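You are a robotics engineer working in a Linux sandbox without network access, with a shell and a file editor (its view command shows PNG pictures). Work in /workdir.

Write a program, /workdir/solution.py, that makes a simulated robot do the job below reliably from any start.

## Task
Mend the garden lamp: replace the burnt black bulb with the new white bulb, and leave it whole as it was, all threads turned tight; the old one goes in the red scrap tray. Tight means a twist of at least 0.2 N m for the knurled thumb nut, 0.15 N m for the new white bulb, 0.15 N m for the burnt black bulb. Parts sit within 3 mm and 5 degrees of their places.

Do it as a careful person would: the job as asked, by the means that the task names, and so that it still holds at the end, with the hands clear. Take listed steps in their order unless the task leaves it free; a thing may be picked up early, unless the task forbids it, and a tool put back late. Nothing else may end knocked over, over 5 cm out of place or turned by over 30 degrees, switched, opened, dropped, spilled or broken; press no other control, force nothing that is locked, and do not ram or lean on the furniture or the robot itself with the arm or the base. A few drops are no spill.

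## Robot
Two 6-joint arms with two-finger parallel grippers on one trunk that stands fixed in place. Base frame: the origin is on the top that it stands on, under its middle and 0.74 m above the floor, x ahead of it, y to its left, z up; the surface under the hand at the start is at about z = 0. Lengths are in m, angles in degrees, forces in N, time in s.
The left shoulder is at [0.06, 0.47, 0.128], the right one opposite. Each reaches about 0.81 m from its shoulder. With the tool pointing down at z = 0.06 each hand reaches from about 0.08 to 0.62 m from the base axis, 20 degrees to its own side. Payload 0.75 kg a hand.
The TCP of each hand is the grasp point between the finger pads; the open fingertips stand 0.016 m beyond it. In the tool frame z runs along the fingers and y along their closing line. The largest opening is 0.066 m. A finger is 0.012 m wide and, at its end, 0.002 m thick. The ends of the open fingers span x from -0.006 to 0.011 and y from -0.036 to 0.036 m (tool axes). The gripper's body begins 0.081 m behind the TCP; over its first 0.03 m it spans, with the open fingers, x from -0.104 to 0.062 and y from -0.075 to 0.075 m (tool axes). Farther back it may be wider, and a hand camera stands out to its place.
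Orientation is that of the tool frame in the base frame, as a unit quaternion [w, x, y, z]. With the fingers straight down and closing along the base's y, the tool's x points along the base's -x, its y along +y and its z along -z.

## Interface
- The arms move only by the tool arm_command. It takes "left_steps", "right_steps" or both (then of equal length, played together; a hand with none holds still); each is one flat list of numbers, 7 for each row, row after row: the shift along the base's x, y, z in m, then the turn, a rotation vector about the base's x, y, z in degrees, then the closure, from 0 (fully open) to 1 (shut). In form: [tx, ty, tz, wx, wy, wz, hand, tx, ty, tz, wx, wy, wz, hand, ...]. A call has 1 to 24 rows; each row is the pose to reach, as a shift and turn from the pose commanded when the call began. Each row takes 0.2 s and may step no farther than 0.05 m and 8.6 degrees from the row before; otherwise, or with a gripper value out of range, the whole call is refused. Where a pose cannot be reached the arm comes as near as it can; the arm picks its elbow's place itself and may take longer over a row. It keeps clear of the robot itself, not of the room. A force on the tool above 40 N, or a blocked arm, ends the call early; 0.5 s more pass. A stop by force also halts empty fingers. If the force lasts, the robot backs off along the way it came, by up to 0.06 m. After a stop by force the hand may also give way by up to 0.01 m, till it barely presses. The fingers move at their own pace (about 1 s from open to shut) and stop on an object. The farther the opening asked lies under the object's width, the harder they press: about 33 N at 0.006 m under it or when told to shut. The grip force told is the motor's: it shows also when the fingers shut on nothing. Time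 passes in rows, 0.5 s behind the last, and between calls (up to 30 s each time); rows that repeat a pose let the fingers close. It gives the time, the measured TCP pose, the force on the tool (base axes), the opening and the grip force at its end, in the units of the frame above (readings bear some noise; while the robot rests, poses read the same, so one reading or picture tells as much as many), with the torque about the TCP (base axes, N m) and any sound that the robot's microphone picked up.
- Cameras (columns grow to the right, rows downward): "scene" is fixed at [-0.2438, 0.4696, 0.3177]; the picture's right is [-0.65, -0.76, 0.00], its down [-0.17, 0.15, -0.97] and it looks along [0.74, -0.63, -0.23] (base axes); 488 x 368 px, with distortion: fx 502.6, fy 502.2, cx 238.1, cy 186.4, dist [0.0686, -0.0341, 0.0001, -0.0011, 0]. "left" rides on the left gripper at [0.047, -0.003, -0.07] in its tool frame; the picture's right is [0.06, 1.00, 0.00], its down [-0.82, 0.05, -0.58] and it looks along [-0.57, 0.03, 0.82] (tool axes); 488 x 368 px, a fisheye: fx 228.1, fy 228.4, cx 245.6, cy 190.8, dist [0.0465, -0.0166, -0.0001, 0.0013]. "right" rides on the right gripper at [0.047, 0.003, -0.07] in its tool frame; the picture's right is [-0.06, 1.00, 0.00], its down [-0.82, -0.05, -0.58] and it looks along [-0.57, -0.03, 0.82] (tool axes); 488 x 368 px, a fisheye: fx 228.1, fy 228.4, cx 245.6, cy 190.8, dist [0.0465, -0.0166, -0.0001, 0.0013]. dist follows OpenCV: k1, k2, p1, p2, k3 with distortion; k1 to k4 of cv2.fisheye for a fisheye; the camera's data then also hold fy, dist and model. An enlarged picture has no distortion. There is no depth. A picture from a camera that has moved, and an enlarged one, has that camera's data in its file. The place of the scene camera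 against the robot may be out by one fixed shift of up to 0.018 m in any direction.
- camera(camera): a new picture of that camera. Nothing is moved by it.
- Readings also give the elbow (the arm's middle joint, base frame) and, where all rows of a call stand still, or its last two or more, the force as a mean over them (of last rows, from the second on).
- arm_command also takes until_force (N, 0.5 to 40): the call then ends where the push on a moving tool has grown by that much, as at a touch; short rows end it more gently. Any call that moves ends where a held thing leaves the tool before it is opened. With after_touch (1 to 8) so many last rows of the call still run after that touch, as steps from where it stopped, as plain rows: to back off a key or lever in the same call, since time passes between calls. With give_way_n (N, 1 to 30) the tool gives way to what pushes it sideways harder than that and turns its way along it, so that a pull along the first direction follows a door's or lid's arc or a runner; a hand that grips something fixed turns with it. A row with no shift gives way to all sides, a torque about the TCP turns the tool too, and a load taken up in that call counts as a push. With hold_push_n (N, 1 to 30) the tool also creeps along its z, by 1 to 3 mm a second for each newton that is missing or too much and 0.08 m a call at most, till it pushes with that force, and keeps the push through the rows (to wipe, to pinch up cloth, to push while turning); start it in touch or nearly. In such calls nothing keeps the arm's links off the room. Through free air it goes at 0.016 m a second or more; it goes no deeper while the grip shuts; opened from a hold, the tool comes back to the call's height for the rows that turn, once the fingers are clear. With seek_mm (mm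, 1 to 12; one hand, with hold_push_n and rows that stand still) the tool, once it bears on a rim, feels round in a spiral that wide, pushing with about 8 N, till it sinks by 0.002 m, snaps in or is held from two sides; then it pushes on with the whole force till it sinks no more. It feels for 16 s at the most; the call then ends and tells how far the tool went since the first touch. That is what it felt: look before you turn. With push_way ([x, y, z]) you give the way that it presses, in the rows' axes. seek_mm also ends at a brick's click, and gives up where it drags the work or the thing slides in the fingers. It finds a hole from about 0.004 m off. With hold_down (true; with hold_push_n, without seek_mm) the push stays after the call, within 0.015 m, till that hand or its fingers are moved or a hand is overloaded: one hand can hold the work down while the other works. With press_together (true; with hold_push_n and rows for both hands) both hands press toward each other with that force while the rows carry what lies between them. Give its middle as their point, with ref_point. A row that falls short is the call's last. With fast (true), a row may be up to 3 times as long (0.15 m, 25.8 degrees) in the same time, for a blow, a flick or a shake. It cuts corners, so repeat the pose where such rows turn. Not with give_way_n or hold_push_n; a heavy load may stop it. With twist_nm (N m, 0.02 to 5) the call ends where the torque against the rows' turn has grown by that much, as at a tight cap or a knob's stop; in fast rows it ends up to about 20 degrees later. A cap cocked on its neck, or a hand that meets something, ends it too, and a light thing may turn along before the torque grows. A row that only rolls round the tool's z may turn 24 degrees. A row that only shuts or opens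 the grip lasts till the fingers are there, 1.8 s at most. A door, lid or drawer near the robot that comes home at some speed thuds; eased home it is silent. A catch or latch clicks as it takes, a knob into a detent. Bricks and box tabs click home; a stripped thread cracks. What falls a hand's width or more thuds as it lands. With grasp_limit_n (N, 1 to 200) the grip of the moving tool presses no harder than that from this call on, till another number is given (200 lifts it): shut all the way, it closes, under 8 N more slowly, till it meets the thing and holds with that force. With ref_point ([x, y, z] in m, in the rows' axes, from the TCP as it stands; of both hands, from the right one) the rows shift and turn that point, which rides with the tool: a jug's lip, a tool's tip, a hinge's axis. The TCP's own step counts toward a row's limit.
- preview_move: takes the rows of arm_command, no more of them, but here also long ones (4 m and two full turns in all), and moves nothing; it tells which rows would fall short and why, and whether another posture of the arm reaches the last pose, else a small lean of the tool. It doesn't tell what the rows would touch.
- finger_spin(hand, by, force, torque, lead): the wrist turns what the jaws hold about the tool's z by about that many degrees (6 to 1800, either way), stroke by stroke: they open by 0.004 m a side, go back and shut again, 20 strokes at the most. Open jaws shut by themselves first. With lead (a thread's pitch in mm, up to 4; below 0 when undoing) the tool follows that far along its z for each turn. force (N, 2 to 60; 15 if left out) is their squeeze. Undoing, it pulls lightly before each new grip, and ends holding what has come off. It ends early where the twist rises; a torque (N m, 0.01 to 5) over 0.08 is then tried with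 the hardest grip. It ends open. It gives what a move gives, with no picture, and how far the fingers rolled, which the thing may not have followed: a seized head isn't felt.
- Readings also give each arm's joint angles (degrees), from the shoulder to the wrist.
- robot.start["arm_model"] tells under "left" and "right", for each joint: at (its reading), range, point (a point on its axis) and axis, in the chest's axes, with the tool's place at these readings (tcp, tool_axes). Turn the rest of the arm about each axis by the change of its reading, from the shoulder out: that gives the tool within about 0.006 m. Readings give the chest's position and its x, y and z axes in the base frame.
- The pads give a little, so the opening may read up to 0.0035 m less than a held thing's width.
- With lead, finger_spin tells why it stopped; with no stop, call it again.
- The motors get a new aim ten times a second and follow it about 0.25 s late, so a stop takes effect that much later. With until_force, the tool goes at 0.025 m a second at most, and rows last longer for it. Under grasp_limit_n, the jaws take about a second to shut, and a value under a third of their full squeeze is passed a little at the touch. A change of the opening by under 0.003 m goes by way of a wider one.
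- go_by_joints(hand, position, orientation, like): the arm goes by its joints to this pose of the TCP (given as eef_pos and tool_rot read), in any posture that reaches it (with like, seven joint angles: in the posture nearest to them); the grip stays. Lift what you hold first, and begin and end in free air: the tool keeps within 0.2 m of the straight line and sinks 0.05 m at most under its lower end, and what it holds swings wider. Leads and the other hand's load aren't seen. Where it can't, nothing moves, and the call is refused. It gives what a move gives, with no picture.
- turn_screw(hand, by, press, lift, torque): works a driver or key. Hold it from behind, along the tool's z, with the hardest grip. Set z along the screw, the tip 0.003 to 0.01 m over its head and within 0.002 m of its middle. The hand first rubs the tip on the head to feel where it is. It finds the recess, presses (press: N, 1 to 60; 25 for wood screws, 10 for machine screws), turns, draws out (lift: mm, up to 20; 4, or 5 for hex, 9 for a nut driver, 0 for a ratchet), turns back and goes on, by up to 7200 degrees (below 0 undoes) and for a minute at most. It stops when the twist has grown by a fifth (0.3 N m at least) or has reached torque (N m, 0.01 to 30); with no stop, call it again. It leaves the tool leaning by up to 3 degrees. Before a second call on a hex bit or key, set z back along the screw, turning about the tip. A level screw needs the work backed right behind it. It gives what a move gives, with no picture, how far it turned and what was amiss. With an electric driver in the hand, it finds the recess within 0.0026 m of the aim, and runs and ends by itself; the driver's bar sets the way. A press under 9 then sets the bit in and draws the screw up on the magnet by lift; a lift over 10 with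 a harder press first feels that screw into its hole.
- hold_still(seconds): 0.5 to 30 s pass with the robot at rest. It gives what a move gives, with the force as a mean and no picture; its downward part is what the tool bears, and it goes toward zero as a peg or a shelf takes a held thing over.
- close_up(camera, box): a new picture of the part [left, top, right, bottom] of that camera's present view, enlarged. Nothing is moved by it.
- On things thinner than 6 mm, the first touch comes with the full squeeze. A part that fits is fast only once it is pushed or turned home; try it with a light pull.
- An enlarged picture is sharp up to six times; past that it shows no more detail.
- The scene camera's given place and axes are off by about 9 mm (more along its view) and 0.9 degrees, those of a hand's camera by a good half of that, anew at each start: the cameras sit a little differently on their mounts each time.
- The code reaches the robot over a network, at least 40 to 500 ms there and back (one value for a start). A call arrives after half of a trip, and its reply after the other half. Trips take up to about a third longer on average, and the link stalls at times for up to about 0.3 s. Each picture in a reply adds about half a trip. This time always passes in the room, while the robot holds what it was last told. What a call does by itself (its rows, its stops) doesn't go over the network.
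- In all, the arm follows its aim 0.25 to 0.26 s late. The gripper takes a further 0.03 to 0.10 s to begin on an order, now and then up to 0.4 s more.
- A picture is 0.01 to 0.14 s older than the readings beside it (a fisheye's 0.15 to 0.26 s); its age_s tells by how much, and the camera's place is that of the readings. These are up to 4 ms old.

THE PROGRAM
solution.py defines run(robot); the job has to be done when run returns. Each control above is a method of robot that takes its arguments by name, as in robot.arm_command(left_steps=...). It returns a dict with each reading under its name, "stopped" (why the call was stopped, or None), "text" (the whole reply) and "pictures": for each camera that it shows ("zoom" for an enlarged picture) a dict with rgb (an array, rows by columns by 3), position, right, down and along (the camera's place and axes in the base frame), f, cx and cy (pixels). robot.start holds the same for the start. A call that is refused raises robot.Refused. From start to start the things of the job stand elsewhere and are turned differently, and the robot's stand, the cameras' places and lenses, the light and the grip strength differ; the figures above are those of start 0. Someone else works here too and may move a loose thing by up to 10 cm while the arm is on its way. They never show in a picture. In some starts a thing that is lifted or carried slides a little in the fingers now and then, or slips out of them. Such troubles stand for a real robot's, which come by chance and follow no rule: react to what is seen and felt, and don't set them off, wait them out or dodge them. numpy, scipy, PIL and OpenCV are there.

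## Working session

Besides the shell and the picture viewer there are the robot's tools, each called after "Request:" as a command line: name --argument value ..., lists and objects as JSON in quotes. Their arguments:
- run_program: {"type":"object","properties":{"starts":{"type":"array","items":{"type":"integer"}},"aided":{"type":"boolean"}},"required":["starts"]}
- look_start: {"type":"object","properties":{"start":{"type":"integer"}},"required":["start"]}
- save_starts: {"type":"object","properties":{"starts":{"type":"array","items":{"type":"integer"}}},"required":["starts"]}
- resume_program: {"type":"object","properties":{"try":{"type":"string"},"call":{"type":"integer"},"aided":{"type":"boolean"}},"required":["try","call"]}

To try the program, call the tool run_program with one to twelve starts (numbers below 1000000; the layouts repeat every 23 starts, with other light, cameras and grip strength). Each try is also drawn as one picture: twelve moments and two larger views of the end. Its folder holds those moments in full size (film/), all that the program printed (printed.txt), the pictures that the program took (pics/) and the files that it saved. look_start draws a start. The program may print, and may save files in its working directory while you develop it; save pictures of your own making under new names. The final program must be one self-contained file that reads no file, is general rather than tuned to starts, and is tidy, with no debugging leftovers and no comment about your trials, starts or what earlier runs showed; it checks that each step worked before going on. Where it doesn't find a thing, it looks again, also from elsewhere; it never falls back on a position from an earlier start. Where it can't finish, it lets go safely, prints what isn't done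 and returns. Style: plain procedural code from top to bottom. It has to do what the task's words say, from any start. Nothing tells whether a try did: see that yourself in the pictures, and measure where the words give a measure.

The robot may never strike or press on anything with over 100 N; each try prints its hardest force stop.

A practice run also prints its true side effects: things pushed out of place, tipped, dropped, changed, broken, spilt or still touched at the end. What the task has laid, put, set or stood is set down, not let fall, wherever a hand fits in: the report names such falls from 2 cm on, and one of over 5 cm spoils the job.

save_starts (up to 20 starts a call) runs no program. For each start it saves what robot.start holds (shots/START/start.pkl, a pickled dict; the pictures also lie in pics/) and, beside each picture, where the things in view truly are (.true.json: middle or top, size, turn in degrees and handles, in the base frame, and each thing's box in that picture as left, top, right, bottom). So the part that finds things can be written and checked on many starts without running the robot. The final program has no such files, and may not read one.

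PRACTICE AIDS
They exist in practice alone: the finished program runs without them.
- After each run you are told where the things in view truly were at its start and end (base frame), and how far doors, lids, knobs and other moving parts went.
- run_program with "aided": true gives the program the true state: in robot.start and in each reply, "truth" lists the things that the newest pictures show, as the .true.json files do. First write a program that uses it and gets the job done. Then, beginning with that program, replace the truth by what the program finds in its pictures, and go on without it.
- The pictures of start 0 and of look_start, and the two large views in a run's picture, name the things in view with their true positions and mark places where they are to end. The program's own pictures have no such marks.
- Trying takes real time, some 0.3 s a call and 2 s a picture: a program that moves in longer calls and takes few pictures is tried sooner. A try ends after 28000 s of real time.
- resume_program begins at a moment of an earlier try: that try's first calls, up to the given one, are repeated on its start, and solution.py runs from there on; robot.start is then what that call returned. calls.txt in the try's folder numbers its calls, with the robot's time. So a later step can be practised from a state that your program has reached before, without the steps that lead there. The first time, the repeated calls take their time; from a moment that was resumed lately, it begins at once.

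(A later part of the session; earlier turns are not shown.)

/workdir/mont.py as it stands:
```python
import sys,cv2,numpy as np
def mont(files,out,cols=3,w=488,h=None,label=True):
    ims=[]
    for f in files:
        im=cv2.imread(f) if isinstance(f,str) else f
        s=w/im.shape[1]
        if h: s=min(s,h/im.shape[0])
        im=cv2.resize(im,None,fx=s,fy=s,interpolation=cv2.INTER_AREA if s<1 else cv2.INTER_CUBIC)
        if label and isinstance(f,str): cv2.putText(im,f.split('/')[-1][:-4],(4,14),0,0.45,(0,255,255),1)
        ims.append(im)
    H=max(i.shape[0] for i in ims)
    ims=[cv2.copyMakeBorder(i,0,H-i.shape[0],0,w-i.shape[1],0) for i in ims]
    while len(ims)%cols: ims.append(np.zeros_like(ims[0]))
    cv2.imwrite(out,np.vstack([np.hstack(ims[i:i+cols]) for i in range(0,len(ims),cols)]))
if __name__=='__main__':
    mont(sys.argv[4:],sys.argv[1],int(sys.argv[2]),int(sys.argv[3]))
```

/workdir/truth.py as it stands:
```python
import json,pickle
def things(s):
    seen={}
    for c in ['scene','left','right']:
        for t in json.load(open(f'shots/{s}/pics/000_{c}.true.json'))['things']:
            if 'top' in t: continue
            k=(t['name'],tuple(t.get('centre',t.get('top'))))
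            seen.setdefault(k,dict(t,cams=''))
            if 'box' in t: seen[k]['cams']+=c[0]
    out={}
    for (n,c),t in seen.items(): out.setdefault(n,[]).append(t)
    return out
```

```bash
cd /workdir
cat > solution.py <<'E'
import numpy as np, pickle, time
from scipy.spatial.transform import Rotation as Rot
def R_of(q): return Rot.from_quat([q[1],q[2],q[3],q[0]])
def run(robot):
    s=robot.start
    T={}
    for t in s['truth']:
        if 'centre' in t: T.setdefault(t['name'],[]).append(t)
    cmd={h:[np.array(s[h+'_eef_pos']),R_of(s[h+'_tool_rot'])] for h in ('left','right')}
    data=[]; last={}
    def go(h,p,R=None,g=0,**kw):
        p0,R0=cmd[h]; R=R0 if R is None else R
        d=np.array(p)-p0; w=np.degrees((R*R0.inv()).as_rotvec())
        n=int(max(np.linalg.norm(d)/0.03,np.linalg.norm(w)/8))+1
        rows=[]
        for i in range(1,n+1): rows+=list(d*i/n)+list(w*i/n)+[g]
        r=robot.arm_command(**{h+'_steps':[float(x) for x in rows]},**kw)
        cmd[h]=[np.array(p),R]
        last.update({k:v for k,v in r.items() if k not in('pictures','truth')})
        if r['stopped']: print(r['text'])
        return r
    def snap(tag,cam,box=None):
        r=robot.camera(camera=cam) if box is None else robot.close_up(camera=cam,box=box)
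        p=list(r['pictures'].values())[0]
        data.append(dict(tag=tag,cam=cam,box=box,pic=p,read=dict(last),truth=s['truth']))
    down=lambda yaw,pitch=0:Rot.from_euler('z',yaw,degrees=True)*Rot.from_euler('y',pitch,degrees=True)*Rot.from_quat([0,1,0,0])
    c=np.array(T['lamp glass'][0]['centre']); c[2]=0
    nuts=sorted([np.array(t['centre'])*[1,1,0] for t in T['knurled thumb nut']],key=lambda n:n[1])
    go('left',[0.29,0.3,0.26])
    z=np.array([0,0,1.])
    go('right',c+0.22*z,down(0))
    for yaw in (0,60,120,-50):
        for h in (0.22,0.165):
            go('right',c+h*z,down(yaw)); robot.hold_still(seconds=0.5)
            snap('top','right'); snap('top','right',[110,10,380,280])
    u=c-nuts[0]; yaw=np.degrees(np.arctan2(u[1],u[0])); u/=np.linalg.norm(u)
    go('right',c+0.18*z,down(yaw))
    for h in (0.18,0.13,0.09):
        go('right',nuts[0]+h*z-0.01*u,down(yaw)); robot.hold_still(seconds=0.5)
        snap('nut','right'); snap('nut','right',[110,10,380,280])
    go('right',nuts[0]+0.09*z-0.06*u,down(yaw))
    for pitch,h,b in ((-20,0.07,0.06),(-40,0.05,0.06)):
        go('right',nuts[0]+h*z-b*u,down(yaw,pitch)); robot.hold_still(seconds=0.5)
        snap('side','right'); snap('side','right',[110,10,380,280]); snap('side','right',[190,70,310,190])
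    go('right',nuts[0]+0.18*z-0.06*u,down(yaw))
    go('right',c+0.18*z+[-0.14,0,0],down(0))
    for pitch,h,b in ((-20,0.09,0.11),(-40,0.06,0.11)):
        go('right',c+h*z+[-b,-0.02,0],down(10,pitch)); robot.hold_still(seconds=0.5)
        snap('side','right'); snap('side','right',[90,0,400,310]); snap('side','right',[180,60,320,200])
    go('right',[0.25,-0.15,0.2],down(0))
    go('right',[0.25,0.0,0.16],down(-40))
    pc=s['pictures']['scene']
    def box(p,half):
        d=np.array(p)-pc['position']; x=pc['cx']+pc['f']*d@pc['right']/(d@pc['along']); y=pc['cy']+pc['f']*d@pc['down']/(d@pc['along'])
        return [int(max(0,x-half)),int(max(0,y-half)),int(min(488,x+half)),int(min(368,y+half))]
    for yaw in (-43,47):
        for g in (0,0.55,1):
            go('right',[0.25,0.0,0.16],down(yaw),g); go('right',[0.25,0.0,0.16],down(yaw),g);  robot.hold_still(seconds=0.5)
            snap('grip','scene',box([0.25,0,0.21],85)); snap('grip','scene',box([0.25,0,0.17],40))
            if yaw==47: snap('fing','right'); snap('fing','right',[140,100,350,310])
    pickle.dump(data,open('data.pkl','wb'))
E
```

```text
(no output)
```

Request:
run_program --starts '[0]' --aided true

```text
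start 0: the program ran to its end; ended at 84 s after 108 calls; force stops 0; side effects: none; picture: runs/005_start0/film.png
truly, at the start (base frame, m): cast lamp body middle [0.371, -0.11, 0.024], turned -123.0 degrees; lamp glass middle [0.365, -0.108, 0.064], turned -123.0 degrees; wire lamp guard middle [0.365, -0.108, 0.078], turned -123.0 degrees; new white bulb middle [0.157, 0.06, 0.038], turned -25.0 degrees; knurled thumb nut middle [0.401, -0.052, 0.04], turned -123.0 degrees; knurled thumb nut middle [0.329, -0.163, 0.04], turned -123.0 degrees; burnt black bulb middle [0.365, -0.108, 0.059], turned -123.0 degrees; red scrap tray top [0.32, -0.32, 0.004], turned -90.0 degrees; bulb block middle [0.33, 0.195, 0.014], turned -90.0 degrees; leaflet middle [0.583, 0.012, 0.133], turned -92.0 degrees; red scrap tray middle [0.32, -0.32, 0.015], turned -90.0 degrees; blue cartridge fuse middle [0.38, 0.372, 0.03], turned -90.0 degrees
truly, at the end (base frame, m): cast lamp body middle [0.371, -0.11, 0.024], turned -123.0 degrees; lamp glass middle [0.365, -0.108, 0.064], turned -123.0 degrees; wire lamp guard middle [0.365, -0.108, 0.078], turned -123.0 degrees; new white bulb middle [0.157, 0.06, 0.038], turned -25.0 degrees; knurled thumb nut middle [0.401, -0.052, 0.04], turned -123.0 degrees; knurled thumb nut middle [0.329, -0.163, 0.04], turned -123.0 degrees; burnt black bulb middle [0.365, -0.108, 0.059], turned -123.0 degrees; red scrap tray top [0.32, -0.32, 0.004], turned -90.0 degrees; blue cartridge fuse middle [0.38, 0.372, 0.03], turned -90.0 degrees; green cartridge fuse middle [0.38, 0.413, 0.03], turned -90.0 degrees; bulb block middle [0.33, 0.195, 0.014], turned -90.0 degrees; porcelain screw cap middle [0.293, 0.443,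 0.019], turned -90.0 degrees; red scrap tray middle [0.32, -0.32, 0.015], turned -90.0 degrees; grey cartridge fuse middle [0.38, 0.454, 0.03], turned -90.0 degrees; porcelain screw cap middle [0.225, 0.477, 0.019], turned -90.0 degrees; fuse rack middle [0.38, 0.454, 0.015], turned -90.0 degrees
```

```bash
cd /workdir; ls runs/005_start0; python3 -c "
import pickle,cv2
from mont import mont
D=pickle.load(open('runs/005_start0/data.pkl','rb'))
for i,d in enumerate(D): print(i,d['tag'],d['box'],round(d['pic']['f']),d['pic']['rgb'].shape[:2],end='; ')
im=lambda i:D[i]['pic']['rgb'][:,:,::-1].copy()
mont([im(i) for i in (20,21,19,23,26,27,29,32,33)],'v/a.png',3,488)
mont([im(i) for i in (34,35,38,40,41,42,43,46,47,50,51)],'v/b.png',4,380)
"
```

```text
calls.txt
data.pkl
film
film.png
pics
printed.txt
solution.py
0 top None 228 (368, 488); 1 top [110, 10, 380, 280] 285 (488, 488); 2 top None 228 (368, 488); 3 top [110, 10, 380, 280] 285 (488, 488); 4 top None 228 (368, 488); 5 top [110, 10, 380, 280] 285 (488, 488); 6 top None 228 (368, 488); 7 top [110, 10, 380, 280] 285 (488, 488); 8 top None 228 (368, 488); 9 top [110, 10, 380, 280] 285 (488, 488); 10 top None 228 (368, 488); 11 top [110, 10, 380, 280] 285 (488, 488); 12 top None 228 (368, 488); 13 top [110, 10, 380, 280] 285 (488, 488); 14 top None 228 (368, 488); 15 top [110, 10, 380, 280] 285 (488, 488); 16 nut None 228 (368, 488); 17 nut [110, 10, 380, 280] 285 (488, 488); 18 nut None 228 (368, 488); 19 nut [110, 10, 380, 280] 285 (488, 488); 20 nut None 228 (368, 488); 21 nut [110, 10, 380, 280] 285 (488, 488); 22 side None 228 (368, 488); 23 side [110, 10, 380, 280] 285 (488, 488); 24 side [190, 70, 310, 190] 829 (488, 488); 25 side None 228 (368, 488); 26 side [110, 10, 380, 280] 285 (488, 488); 27 side [190,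 70, 310, 190] 829 (488, 488); 28 side None 228 (368, 488); 29 side [90, 0, 400, 310] 226 (488, 488); 30 side [180, 60, 320, 200] 695 (488, 488); 31 side None 228 (368, 488); 32 side [90, 0, 400, 310] 226 (488, 488); 33 side [180, 60, 320, 200] 695 (488, 488); 34 grip [181, 63, 351, 233] 1104 (372, 488); 35 grip [225, 137, 305, 217] 2341 (372, 488); 36 grip [181, 63, 351, 233] 1104 (372, 488); 37 grip [225, 137, 305, 217] 2341 (372, 488); 38 grip [181, 63, 351, 233] 1104 (372, 488); 39 grip [225, 137, 305, 217] 2341 (372, 488); 40 grip [181, 63, 351, 233] 1104 (372, 488); 41 grip [225, 137, 305, 217] 2341 (372, 488); 42 fing None 228 (368, 488); 43 fing [140, 100, 350, 310] 453 (488, 488); 44 grip [181, 63, 351, 233] 1104 (372, 488); 45 grip [225, 137, 305, 217] 2341 (372, 488); 46 fing None 228 (368, 488); 47 fing [140, 100, 350, 310] 453 (488, 488); 48 grip [181, 63, 351, 233] 1104 (372, 488); 49 grip [225, 137, 305, 217] 2341 (372, 488); 50 fing None 228 (368, 488); 51 fing [140, 100, 350, 310] 453 (488, 488); 
```

View /workdir/v/a.png

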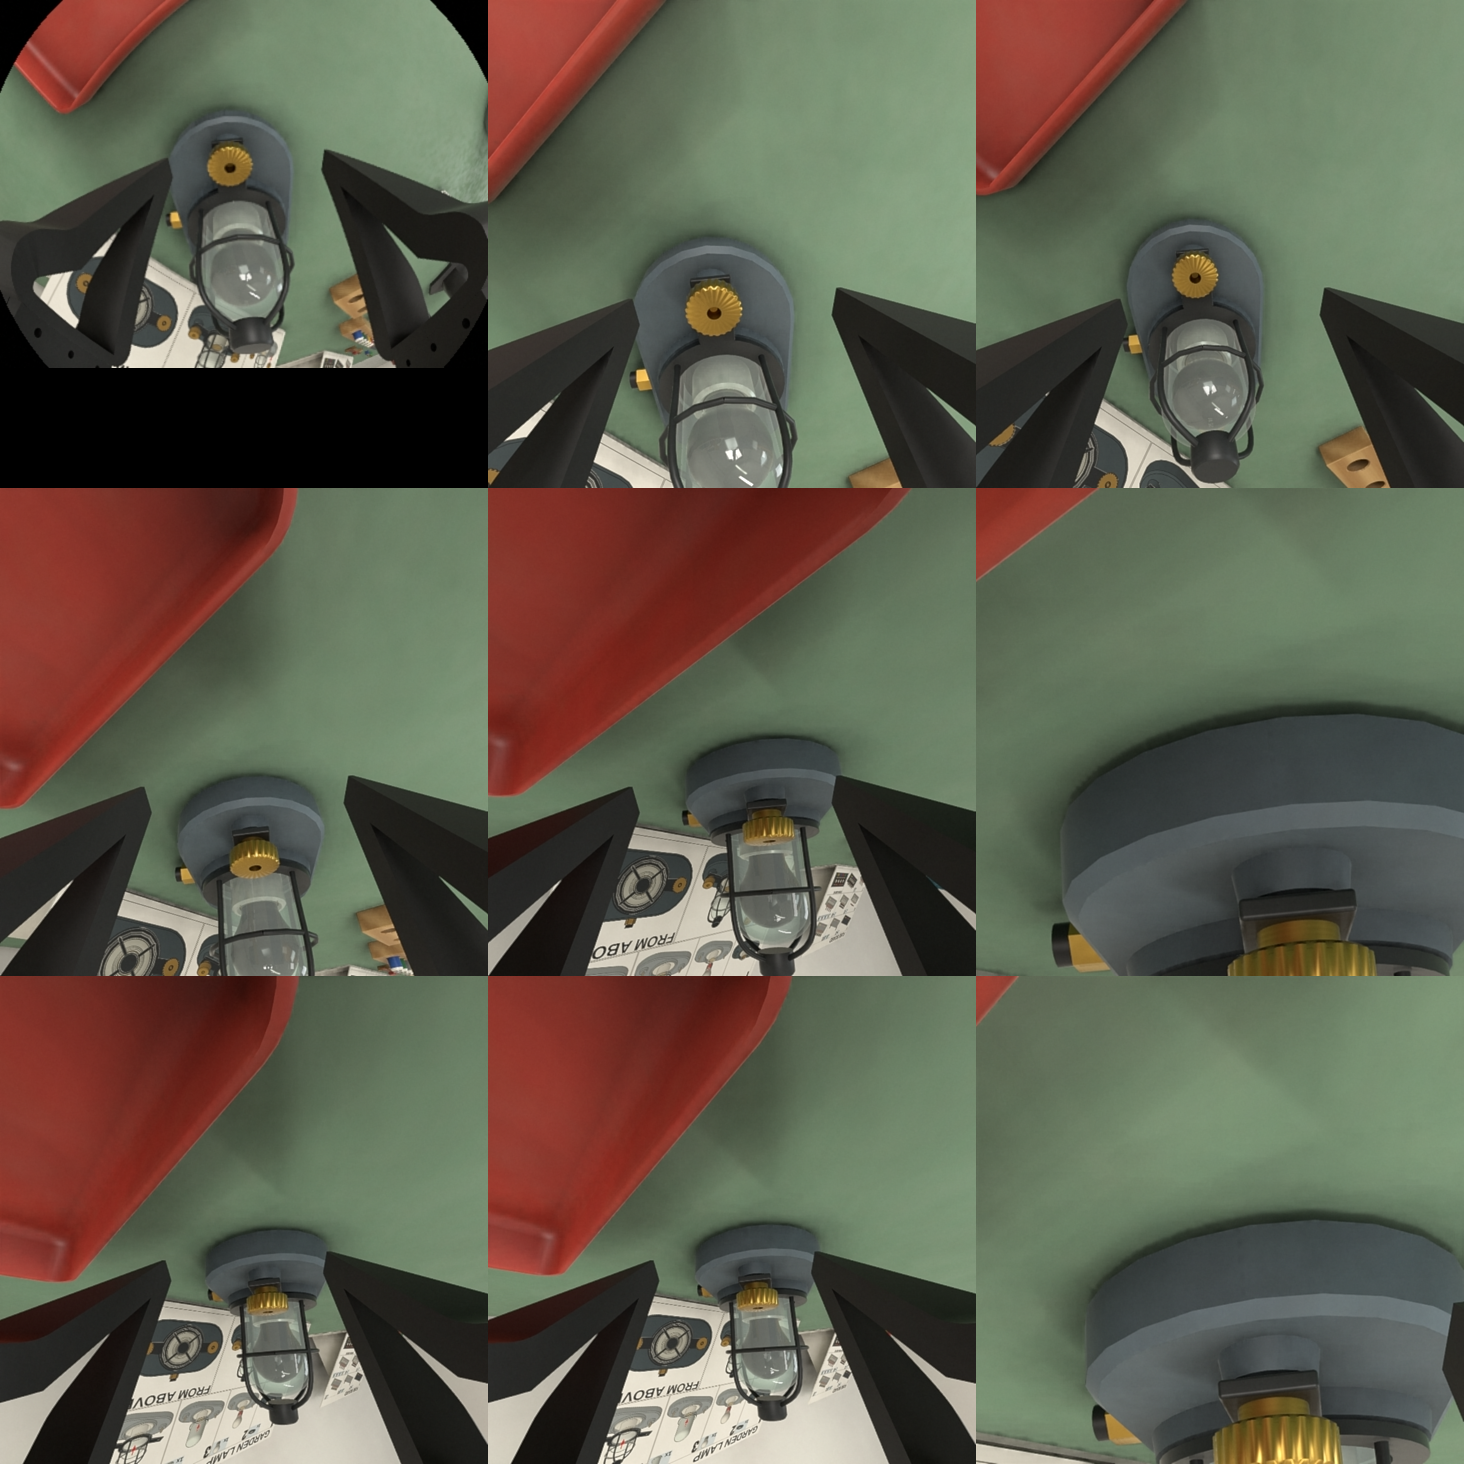

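View /workdir/v/b.png

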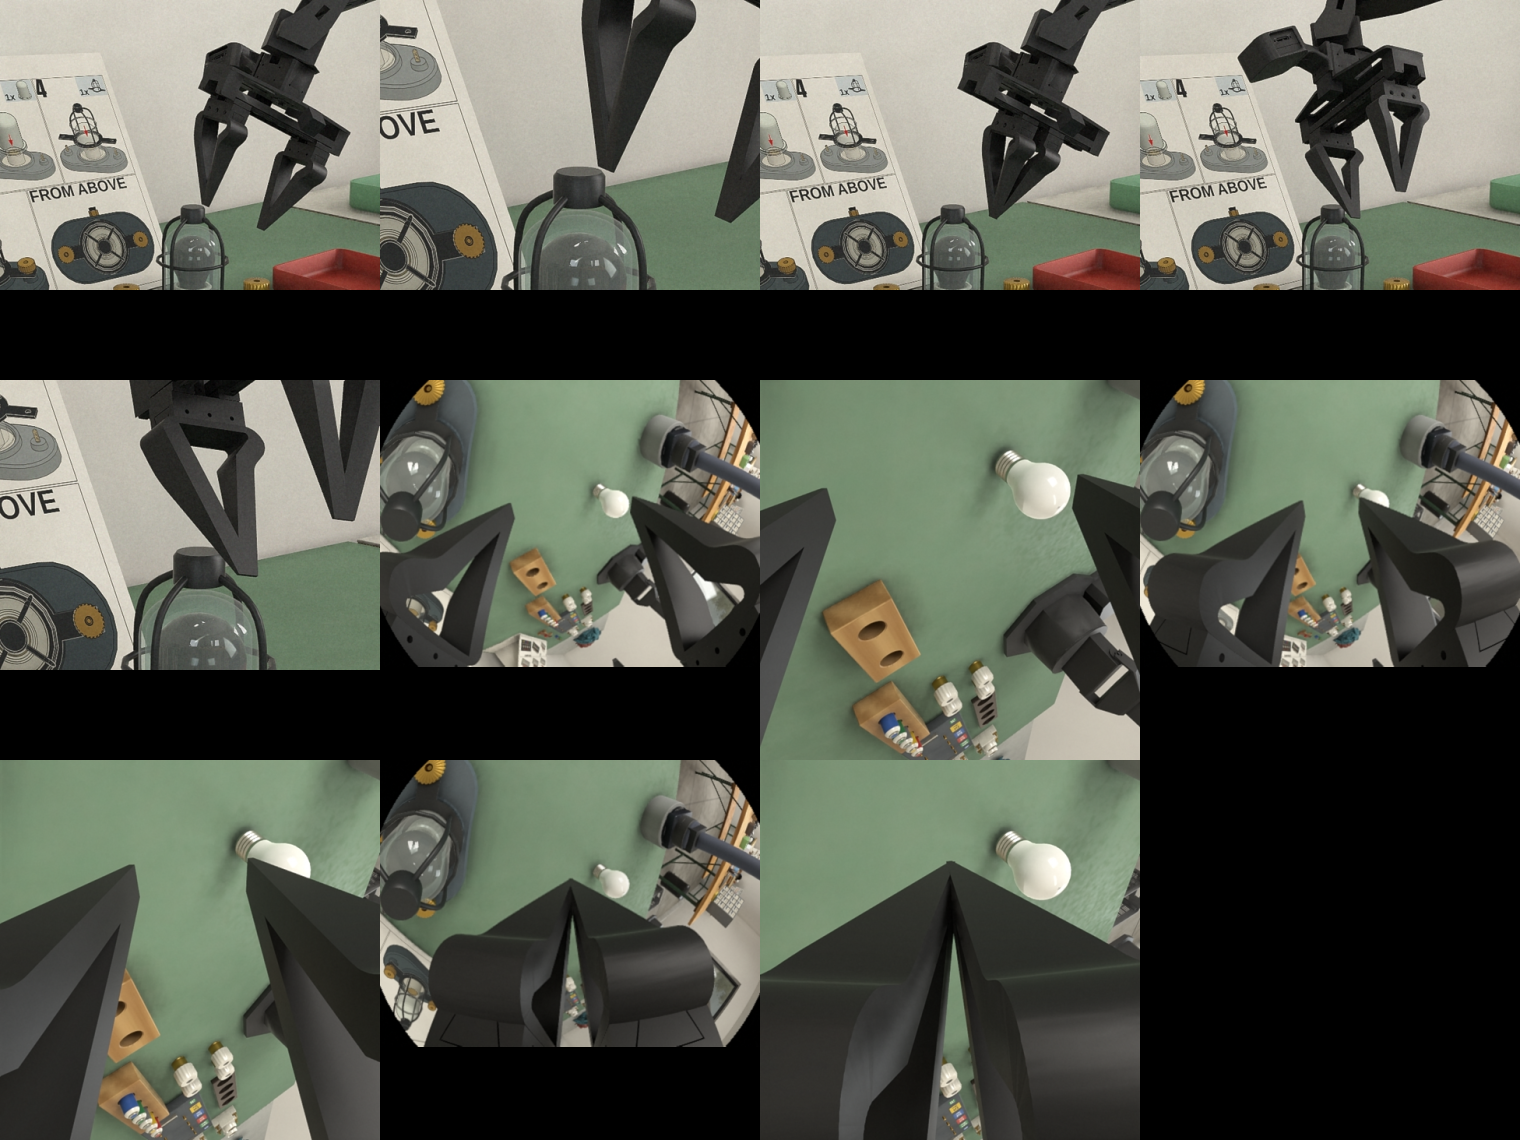

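```bash
cd /workdir; python3 -c "
import pickle,cv2
D=pickle.load(open('runs/005_start0/data.pkl','rb'))
for i in (0,4,8,12,14,16,20,22,25,28,31,34,42):
    r=D[i]['read']; print(i,r['right_eef_pos'],r['right_tool_rot'],r['right_joint angles'],[l for l in r['text'].split('\n') if not l.startswith(('left_','right_','chest','time'))])
"; cat runs/005_start0/calls.txt | sed -n 50,75p
```

```text
0 [0.3623, -0.1097, 0.2178] [-0.002, 0.0, 1.0, -0.004] [50.0, 23.7, 0.0, 58.9, -0.1, 98.0, 50.0] ["right joints allow a turn about the tool's z of: [120.0, -220.0]"]
4 [0.3633, -0.1085, 0.2179] [-0.007, -0.497, 0.868, 0.003] [49.8, 24.1, 0.0, 58.3, 0.6, 98.3, -9.8] ["right joints allow a turn about the tool's z of: [180.0, -160.0]"]
8 [0.364, -0.109, 0.2175] [0.012, 0.864, -0.503, -0.008] [49.6, 24.9, 0.0, 57.1, 0.6, 99.6, -69.9] ["right joints allow a turn about the tool's z of: [240.0, -100.0]"]
12 [0.3652, -0.1091, 0.2101] [0.003, 0.421, 0.907, -0.012] [50.0, 24.5, 0.0, 59.2, -0.6, 97.6, 99.7] ["right joints allow a turn about the tool's z of: [70.0, -270.0]"]
14 [0.3647, -0.1092, 0.1548] [0.002, 0.421, 0.907, -0.014] [50.1, 24.3, 0.0, 70.0, -0.6, 87.1, 99.9] ["right joints allow a turn about the tool's z of: [70.0, -270.0]"]
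16 [0.3215, -0.1696, 0.1733] [-0.012, -0.476, 0.88, 0.002] [48.6, 9.0, 0.0, 89.1, 0.7, 83.2, -8.3] ["right joints allow a turn about the tool's z of: [180.0, -160.0]"]
20 [0.3202, -0.1723, 0.0938] [-0.002, -0.476, 0.88, 0.005] [48.5, 11.7, 0.0, 101.2, 0.7, 67.2, -8.6] ["right joints allow a turn about the tool's z of: [180.0, -160.0]"]
22 [0.2937, -0.2153, 0.0671] [0.141, -0.471, 0.867, 0.085] [44.6, -3.9, 0.0, 129.7, 8.3, 36.1, -18.4] ["right joints allow a turn about the tool's z of: [190.0, -150.0]"]
25 [0.293, -0.2141, 0.0516] [0.299, -0.458, 0.82, 0.168] [41.4, -6.2, 0.0, 145.7, 81.0, 11.1, -94.0] ["right joints allow a turn about the tool's z of: [270.0, -80.0]"]
28 [0.2881, -0.2071, 0.0508] [0.296, -0.417, 0.847, 0.147] [47.0, -6.3, 0.0, 145.0, 51.8, 4.6, -56.0] ["right hand out of reach, approached as far as the arm can: row 1 (row 1: the arm can't take that pose from this posture; short by 0.021 m and 5.0 degrees)", "right joints allow a turn about the tool's z of: [240.0, -120.0]"]
31 [0.2902, -0.2054, 0.0528] [0.306, -0.415, 0.844, 0.146] [47.4, -6.2, 0.0, 145.1, 59.4, 3.2, -63.5] ["right hand out of reach, approached as far as the arm can: row 1 (row 1: the arm can't take that pose from this posture; short by 0.01 m and 6.0 degrees)", "right joints allow a turn about the tool's z of: [270.0, -110.0]"]
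34 [0.2836, -0.0812, 0.1478] [0.081, 0.086, 0.972, 0.204] [59.3, 3.8, 0.0, 104.7, 2.5, 46.4, 68.0] ["right joints allow a turn about the tool's z of: [100.0, -240.0]"]
42 [0.2855, -0.0794, 0.1492] [-0.097, -0.621, 0.749, 0.208] [49.0, 22.9, 0.0, 77.4, 25.5, 87.7, -33.2] ["right joints allow a turn about the tool's z of: [200.0, -140.0]"]
50 45.3 s hold_still
51 45.4 s camera
52 45.5 s close_up
53 45.7 s close_up
54 47.2 s arm_command
55 48.4 s hold_still
56 48.5 s camera
57 48.6 s close_up
58 48.8 s close_up
59 49.7 s arm_command
60 50.6 s arm_command
61 51.6 s arm_command
62 52.7 s hold_still
63 52.8 s camera
64 53.0 s close_up
65 53.2 s close_up
66 54.1 s arm_command
67 55.3 s hold_still
68 55.4 s camera
69 55.6 s close_up
70 55.8 s close_up
71 57.9 s arm_command
72 59.7 s arm_command
73 60.6 s arm_command
74 61.4 s arm_command
75 62.5 s hold_still
```

```bash
cd /workdir
mkdir -p src; cat > src/a_geom.py <<'E'
import numpy as np
import cv2
from scipy import ndimage
from scipy.spatial.transform import Rotation


# ---------------------------------------------------------------- poses

def pose(p=(0, 0, 0), R=None):
    T = np.eye(4)
    T[:3, 3] = p
    if R is not None:
        T[:3, :3] = R
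    return T


def rot(v):
    return Rotation.from_rotvec(np.array(v, float)).as_matrix()


def rotvec(R):
    return Rotation.from_matrix(np.array(R[:3, :3])).as_rotvec()


def rot_z(degrees):
    return rot([0, 0, np.radians(degrees)])


def inv(T):
    return pose(-T[:3, :3].T @ T[:3, 3], T[:3, :3].T)


def apply(T, P):
    return np.asarray(P, float) @ T[:3, :3].T + T[:3, 3]


def unit(v):
    v = np.asarray(v, float)
    return v / (np.linalg.norm(v, axis=-1, keepdims=True) + 1e-12)


def norm(v):
    return float(np.linalg.norm(v))


def wrap(degrees):
    return (degrees + 180.0) % 360.0 - 180.0


def heading(v):
    return float(np.degrees(np.arctan2(v[1], v[0])))


# ---------------------------------------------------------------- cameras

def camera_pose(pic):
    axes = np.column_stack([pic['right'], pic['down'], pic['along']])
    return pose(pic['position'], Rotation.from_matrix(axes).as_matrix())


def project(pic, P):
    """Pixels of points given in the camera's frame."""
    x, y, z = np.moveaxis(P, -1, 0)
    r = np.hypot(x, y) + 1e-12
    if pic.get('model') == 'fisheye':
        k, t = pic['dist'], np.arctan2(r, z)
        t = np.minimum(t, 1.5)
        s = t * (1 + k[0] * t**2 + k[1] * t**4 + k[2] * t**6 + k[3] * t**8) / r
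    else:
        s = 1 / np.maximum(z, 1e-3)
        if pic.get('model') == 'radial':
            k, t = pic['dist'], np.minimum(r * s, 1.0)
            s = s * (1 + k[0] * t**2 + k[1] * t**4)
    return np.stack([pic['cx'] + pic['f'] * x * s, pic['cy'] + pic.get('fy', pic['f']) * y * s], -1)


def sight(pic, uv):
    """Unit rays, in the camera's frame, through these pixels."""
    uv = np.asarray(uv, float)
    x, y = (uv[..., 0] - pic['cx']) / pic['f'], (uv[..., 1] - pic['cy']) / pic.get('fy', pic['f'])
    r = np.hypot(x, y) + 1e-12
    angles = np.linspace(0, 1.45, 300)
    rays = np.column_stack([np.sin(angles), 0 * angles, np.cos(angles)])
    t = np.interp(r, (project(pic, rays)[:, 0] - pic['cx']) / pic['f'], angles)
    return np.stack([np.sin(t) * x / r, np.sin(t) * y / r, np.cos(t)], -1)


def sample(image, uv):
    """Colours at these (fractional) pixels; uv has the shape (a, b, 2)."""
    uv = uv.astype(np.float32)
    return cv2.remap(image, uv[..., 0], uv[..., 1], cv2.INTER_LINEAR, borderMode=cv2.BORDER_REPLICATE)
E
cat > src/b_mesh.py <<'E'


# ---------------------------------------------------------------- shapes

MAT, CAST, BRASS, BLACK, WHITE, GLASS, STEEL, HIDDEN = range(8)
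# For each material, the mix of red, green and blue in which it stands out.
TINT = np.array([[0, 0, 0], [0, -1, 1], [.6, 0, -.6], [-.33, -.33, -.33], [.3, 0, .3],
                 [.6, -.6, .6], [.6, -1, .6], [0, 0, 0]], np.float32)


def solid(grid, material):
    """A closed surface from rings of points; each ring joins the next, the last the first."""
    m, n = grid.shape[:2]
    index = np.arange(m * n).reshape(m, n)
    beside, above = np.roll(index, -1, 1), np.roll(index, -1, 0)
    quads = np.stack([index, beside, np.roll(beside, -1, 0), above], -1).reshape(-1, 4)
    edges = np.concatenate([np.stack([index, beside, index, np.roll(index, 1, 0)], -1).reshape(-1, 4),
                            np.stack([above, index, index, np.roll(index, 1, 1)], -1).reshape(-1, 4)])
    return {'points': grid.reshape(-1, 3), 'quads': quads, 'edges': edges, 'material': np.full(m * n, material)}


def joined(*meshes):
    first = np.cumsum([0] + [len(m['points']) for m in meshes])
    return {key: np.concatenate([m[key] + (f if key in ('quads', 'edges') else 0) for m, f in zip(meshes, first)])
            for key in meshes[0]}


def moved(T, mesh):
    return dict(mesh, points=apply(T, mesh['points']))


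def lathe(profile, material, n=32, x=0.0, stretch=0.0, hollow=False):
    """A turned part from its (radius, height) outline in mm, drawn out along x by stretch."""
    if not hollow:
        profile = [(0.01, profile[0][1])] + list(profile) + [(0.01, profile[-1][1])]
    angle, shift = np.arange(n) * 2 * np.pi / n, 0.0
    if stretch:
        half = np.linspace(-np.pi / 2, np.pi / 2, n // 2 + 1)
        angle, shift = np.r_[half, half + np.pi], np.repeat([stretch, -stretch], len(half))
    rings = [np.column_stack([x + shift + r * np.cos(angle), r * np.sin(angle), z + 0 * angle]) for r, z in profile]
    return solid(np.array(rings) / 1000, material)


def loft(rings, material):
    """A solid through these cross-sections (mm), each counter-clockwise seen from the next."""
    rings = np.array(rings, float)
    caps = [r.mean(0) + (r - r.mean(0)) * 1e-3 for r in (rings[0], rings[-1])]
    return solid(np.concatenate([[caps[0]], rings, [caps[1]]]) / 1000, material)


def slab(x0, x1, y0, y1, z0, z1, material):
    return loft([[(x0, y0, z), (x1, y0, z), (x1, y1, z), (x0, y1, z)] for z in (z0, z1)], material)


def wire(path, side, radius, material):
    """A round wire along a plane path (mm); side is the normal of that plane."""
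    path = np.array(path, float)
    across = np.cross(unit(np.gradient(path, axis=0)), side)
    angle = np.arange(8)[:, None] * np.pi / 4
    return loft([p + radius * (np.cos(angle) * side + np.sin(angle) * a) for p, a in zip(path, across)], material)
E
cat > src/d_fit.py <<'E'


# ---------------------------------------------------------------- fitting shapes to a picture

def facets(mesh):
    corners = mesh['points'][mesh['quads']]
    normal = np.cross(corners[:, 2] - corners[:, 0], corners[:, 3] - corners[:, 1])
    return corners, normal, np.einsum('ij,ij->i', normal, corners[:, 0]) < 0


def first_hit(mesh, rays):
    """Distance and material of the first opaque facet along each ray from the camera."""
    corners, normal, front = facets(mesh)
    keep = front & (mesh['material'] != GLASS) & (np.linalg.norm(normal, axis=1) > 1e-9)
    corners, normal, material = corners[keep], normal[keep], mesh['material'][keep]
    distance, found = np.full(len(rays), 9.0), np.full(len(rays), MAT)
    inside = np.ones((len(rays), len(corners)), bool)
    for k in range(4):
        inside &= rays.astype(np.float32) @ unit(np.cross(corners[:, k - 1], corners[:, k])).T.astype(np.float32) <= 0
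    ray, facet = np.nonzero(inside)
    far = np.einsum('ij,ij->i', normal[facet], corners[facet, 0]) / np.einsum('ij,ij->i', normal[facet], rays[ray])
    order = np.argsort(-far)
    distance[ray[order]], found[ray[order]] = far[order], material[facet[order]]
    return distance, found


def outline(pic, mesh, T, others, spacing=2.5):
    """Visible outline points of a mesh at the pose T in the camera's frame, among other meshes."""
    seen = moved(T, mesh)
    front = facets(seen)[2]
    edges = mesh['edges']
    edges = edges[(front[edges[:, 2]] != front[edges[:, 3]]) & (mesh['material'][edges[:, 2]] != HIDDEN)]
    a, b = seen['points'][edges[:, 0]], seen['points'][edges[:, 1]]
    length = np.minimum(np.linalg.norm(project(pic, a) - project(pic, b), axis=1), 400)
    total = np.cumsum(length)
    at = np.arange(spacing / 2, total[-1], spacing)
    which = np.searchsorted(total, at)
    t = (1 - (total[which] - at) / length[which])[:, None]
    edges, a, b = edges[which], a[which], b[which]
    P = a + t * (b - a)
    out = unit(np.cross(a, b)) * np.where(front[edges[:, 2]], 1, -1)[:, None]
    far = np.linalg.norm(P, axis=1)
    scene = joined(seen, *others)
    distance, behind = first_hit(scene, unit(unit(P) + out * 0.8 / pic['f']))
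    inner, own = first_hit(scene, unit(unit(P) - out * 0.8 / pic['f']))
    material = mesh['material'][edges[:, 2]]
    uv = project(pic, P)
    h, w = pic['rgb'].shape[:2]
    ok = (distance > far - 0.0012) & (behind != material) & (behind != HIDDEN)
    ok &= np.where(material == GLASS, inner > far - 0.0012, (own == material) & (inner > far - 0.008))
    ok &= (uv[:, 0] > 4) & (uv[:, 0] < w - 5) & (uv[:, 1] > 4) & (uv[:, 1] < h - 5) & (P[:, 2] > 0.55 * far)
    along = unit(project(pic, P + 1e-4 * unit(b - a)) - uv)
    normal = np.column_stack([along[:, 1], -along[:, 0]])
    normal *= np.sign(np.sum(normal * (project(pic, P + 1e-4 * out) - uv), axis=1))[:, None]
    tint = TINT[material] - np.where((material == GLASS)[:, None], 0, TINT[behind])
    return {'P': apply(inv(T), P[ok]), 'uv': uv[ok], 'normal': normal[ok], 'tint': tint[ok],
            'material': material[ok], 'edge': edges[ok, :2], 't': t[ok]}


def edge_strength(pic, line, reach):
    """How strongly the expected colour step shows along each normal, in half-pixel steps."""
    image = pic.setdefault('float', pic['rgb'].astype(np.float32))
    steps = np.arange(-reach - 1.5, reach + 1.6, 0.5)
    normal = line['normal'][:, None]
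    uv = line['uv'][:, None] + steps[None, :, None] * normal
    along = normal[..., ::-1] * [1, -1]
    colour = sum(sample(image, uv + k * along) for k in (-1, 0, 1)) / 3
    value = ndimage.gaussian_filter1d(np.einsum('ijk,ik->ij', colour, line['tint']), 1.0, axis=1)
    return steps[2:-2], value[:, :-4] - value[:, 4:]


def edge_peaks(pic, line, reach):
    """Offsets of the colour steps along each normal, and a weight from 0 to 1 for each."""
    steps, e = edge_strength(pic, line, reach)
    left, mid, right = e[:, :-2], e[:, 1:-1], e[:, 2:]
    peak = (mid > left) & (mid >= right) & (mid > 0)
    offset = steps[1:-1] + 0.25 * (right - left) / np.maximum(2 * mid - left - right, 1e-6) * peak
    weight = peak * mid**2 / (mid**2 + 6.0**2) * mid / (0.5 * mid + 0.5 * mid.max(1, keepdims=True) + 1e-6)
    return offset, weight


def nudged(T, step):
    return T @ pose(step[3:], rot(step[:3]))


def jacobian(pic, T, line):
    base = project(pic, apply(T, line['P']))
    columns = [project(pic, apply(nudged(T, 1e-5 * e), line['P'])) - base for e in np.eye(6)]
    return np.einsum('kij,ij->ik', np.array(columns), line['normal']) / 1e-5


def fit(pic, mesh, T, others, sigma, widths=(6, 3, 1.5, 0.8), prior=None):
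    """Pose of a mesh in the camera's frame that lays its outline on the picture's edges.

    sigma tells how far it may lie from the prior: three turns (degrees) and three shifts (mm) in its own axes.
    Gives the pose, the share of the outline that was found and the number of outline points."""
    prior = T if prior is None else prior
    stiffness = 1 / np.r_[np.radians(sigma[:3]), np.array(sigma[3:]) / 1000]**2
    share, count = 0.0, 0
    for width in widths:
        line = outline(pic, mesh, T, others)
        count = len(line['P'])
        if count < 12:
            return T, 0.0, count
        offset, weight = edge_peaks(pic, line, 2.5 * width + 2)
        J = jacobian(pic, T, line)
        away = inv(prior) @ T
        away = np.r_[rotvec(away), away[:3, :3].T @ away[:3, 3]]
        step = np.zeros(6)
        for _ in range(8):
            near = weight * np.exp(-0.5 * ((offset - (J @ step)[:, None]) / width)**2)
            total = near.sum(1)
            aim = (near * offset).sum(1) / (total + 1e-9)
            trust = total / (total + 0.25) / (4 * width**2)
            step = np.linalg.solve(J.T @ (J * trust[:, None]) + np.diag(stiffness), J.T @ (trust * aim) - stiffness * away)
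        T = nudged(T, step)
        share = float(np.mean(((weight > 0.3) & (np.abs(offset - (J @ step)[:, None]) < 1.2)).any(1)))
    return T, share, count


def slide(pic, mesh, T, others, reach):
    """Turns the view of a mesh by up to reach pixels to where its outline matches best."""
    line = outline(pic, mesh, T, others, 4.0)
    if len(line['P']) < 12:
        return T
    centre = apply(T, line['P'].mean(0))
    u = unit(np.cross([0, 1, 0], centre))
    v = unit(np.cross(centre, u))
    grid = np.arange(-reach, reach + 0.1, 2.0) / pic['f']
    turns = np.array([a * u + b * v for a in grid for b in grid])
    P = apply(T, line['P'])
    uv = project(pic, P[None] + np.cross(turns[:, None], P[None]))
    soft = pic.setdefault('soft', cv2.GaussianBlur(pic['rgb'].astype(np.float32), (0, 0), 1.2))
    change = sample(soft, uv - 2 * line['normal']) - sample(soft, uv + 2 * line['normal'])
    score = np.tanh(np.einsum('ijk,jk->ij', change, line['tint']) / 15).mean(1)
    return pose(R=rot(turns[np.argmax(score)])) @ T
E
cat > dev.py <<'E'
import glob,pickle,numpy as np,cv2
for f in sorted(glob.glob('/workdir/src/[a-y]_*.py')): exec(compile(open(f).read(),f,'exec'),globals())
from mont import mont
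def draw(pic,items,scale=2,crop=None):
    im=cv2.resize(pic['rgb'][:,:,::-1],None,fx=scale,fy=scale,interpolation=cv2.INTER_CUBIC)
    cols=[(0,0,0),(255,255,0),(255,0,255),(0,255,255),(0,0,255),(255,128,0),(0,128,255),(0,0,0)]
    allp=[]
    for mesh,T,others in items:
        L=outline(pic,mesh,T,others,2.0 if scale>1.5 else 3)
        for p,m in zip(L['uv'],L['material']):
            q=np.round((p+0.5)*scale-0.5).astype(int); im[q[1],q[0]]=cols[m]; im[q[1],q[0]+1]=cols[m]; allp.append(q)
    if crop and allp:
        a=np.maximum(np.min(allp,0)-crop,0); b=np.max(allp,0)+crop
        im=im[a[1]:b[1],a[0]:b[0]]
    return im
def tool_of(r,h):
    q=r[h+'_tool_rot']; return pose(r[h+'_eef_pos'],Rotation.from_quat([q[1],q[2],q[3],q[0]]).as_matrix())
E
cat > model0.py <<'E'
from dev import *
P0=dict(br=48,bs=39,bh=17,bt=21,bi=44,sr=41,sh=28,bossr=10,bossh=28,nx=66,nr=13,nz0=38,nz1=48,cr=8.5,gz0=29,gz1=33,gr=40,gi=29.5,tw=9,tl=76.5,kr=11.5,kz0=112,kz1=127,
 wr=1.8,barr=34,barz=85,bare=30,mr=36,mz=73,mw=1.5,glr=28,glz=80,gle=28,glx=61,bn=24,b0=0)
def lamp_parts(p):
    body=joined(lathe([(p['br'],p['b0']),(p['br'],p['bh']),(p['bi'],p['bt'])],CAST,int(p['bn']),stretch=p['bs']),
      lathe([(p['sr'],p['bt']),(p['sr'],p['sh'])],CAST),
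      *[lathe([(p['bossr'],p['bt']),(p['bossr'],p['bossh'])],CAST,16,x=s*p['nx']) for s in (-1,1)],
      slab(-6,6,47,p['glx'],3,16,HIDDEN))
    nuts=[lathe([(p['cr'],33),(p['cr'],p['nz0']),(p['nr'],p['nz0']),(p['nr'],p['nz1'])],BRASS,24,x=s*p['nx']) for s in (-1,1)]
    a=np.radians(np.linspace(0,72,7))
    prof=[(p['barr'],p['gz1'])]+[(p['barr']*np.cos(t),p['barz']+p['bare']*np.sin(t)) for t in a]
    bars=[wire([(r*np.cos(z),r*np.sin(z),h) for r,h in prof],np.array([-np.sin(z),np.cos(z),0]),p['wr'],BLACK) for z in np.radians([45,135,225,315])]
    guard=joined(lathe([(p['gi'],p['gz0']),(p['gr'],p['gz0']),(p['gr'],p['gz1']),(p['gi'],p['gz1'])],BLACK,hollow=True),
      *[slab(*sorted((s*36,s*p['tl'])),-p['tw'],p['tw'],p['gz0'],p['gz1'],BLACK) for s in (-1,1)],
      lathe([(p['kr'],p['kz0']),(p['kr'],p['kz1'])],BLACK,24),*bars,
      lathe([(p['mr']+p['mw']*np.cos(t),p['mz']+p['mw']*np.sin(t)) for t in np.arange(8)*np.pi/4],BLACK,12,hollow=True))
    return body,nuts,guard
def lamp_all(p):
    b,n,g=lamp_parts(p); return joined(b,*n,g)
E
cat > t1.py <<'E'
from model0 import *
import time
D=pickle.load(open('runs/005_start0/data.pkl','rb'))
L=pose([0.365,-0.108,0],rot_z(-123))
M=lamp_all(P0); ims=[]
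for i in (0,3,7,11,15,17,19,23,26):
    pic=D[i]['pic']; T=inv(camera_pose(pic))@L
    t=time.time()
    T1=slide(pic,M,T,[],40)
    T2,s,n=fit(pic,M,T1,[],[10]*3+[30]*3)
    C=L@inv(T2); E=C@inv(camera_pose(pic))
    print(i,round(s,2),n,np.degrees(rotvec(E)).round(1),((C[:3,3]-pic['position'])*1000).round(1),round(time.time()-t,2))
    ims.append(draw(pic,[(M,T2,[])],3,20))
mont(ims,'v/a.png',3,500,500)
E
python3 t1.py
```

```text
0 0.82 427 [4.  5.2 3.4] [  2.7 -11.1   2.3] 0.13
3 0.63 730 [4.1 5.5 2. ] [  3.5 -10.2   2.5] 0.18
7 0.58 821 [5.  4.3 2.4] [  1.3 -13.1  -2.1] 0.16
11 0.55 877 [3.3 4.5 2.5] [ 3.3 -4.3 -6.5] 0.15
15 0.62 791 [4.1 5.2 2.1] [ 0.7 -9.1  2.1] 0.15
17 0.62 682 [5.1 4.2 1.8] [ -0.8 -10.8  -4. ] 0.12
19 0.57 904 [4.1 3.5 0.8] [-2.4 -7.8 -2.9] 0.17
23 0.56 740 [ 2.3  2.7 -1.4] [ 2.2 -6.  -0. ] 0.14
26 0.61 669 [ 1.2  0.3 -3.3] [10.9 -2.6  1.3] 0.13
```

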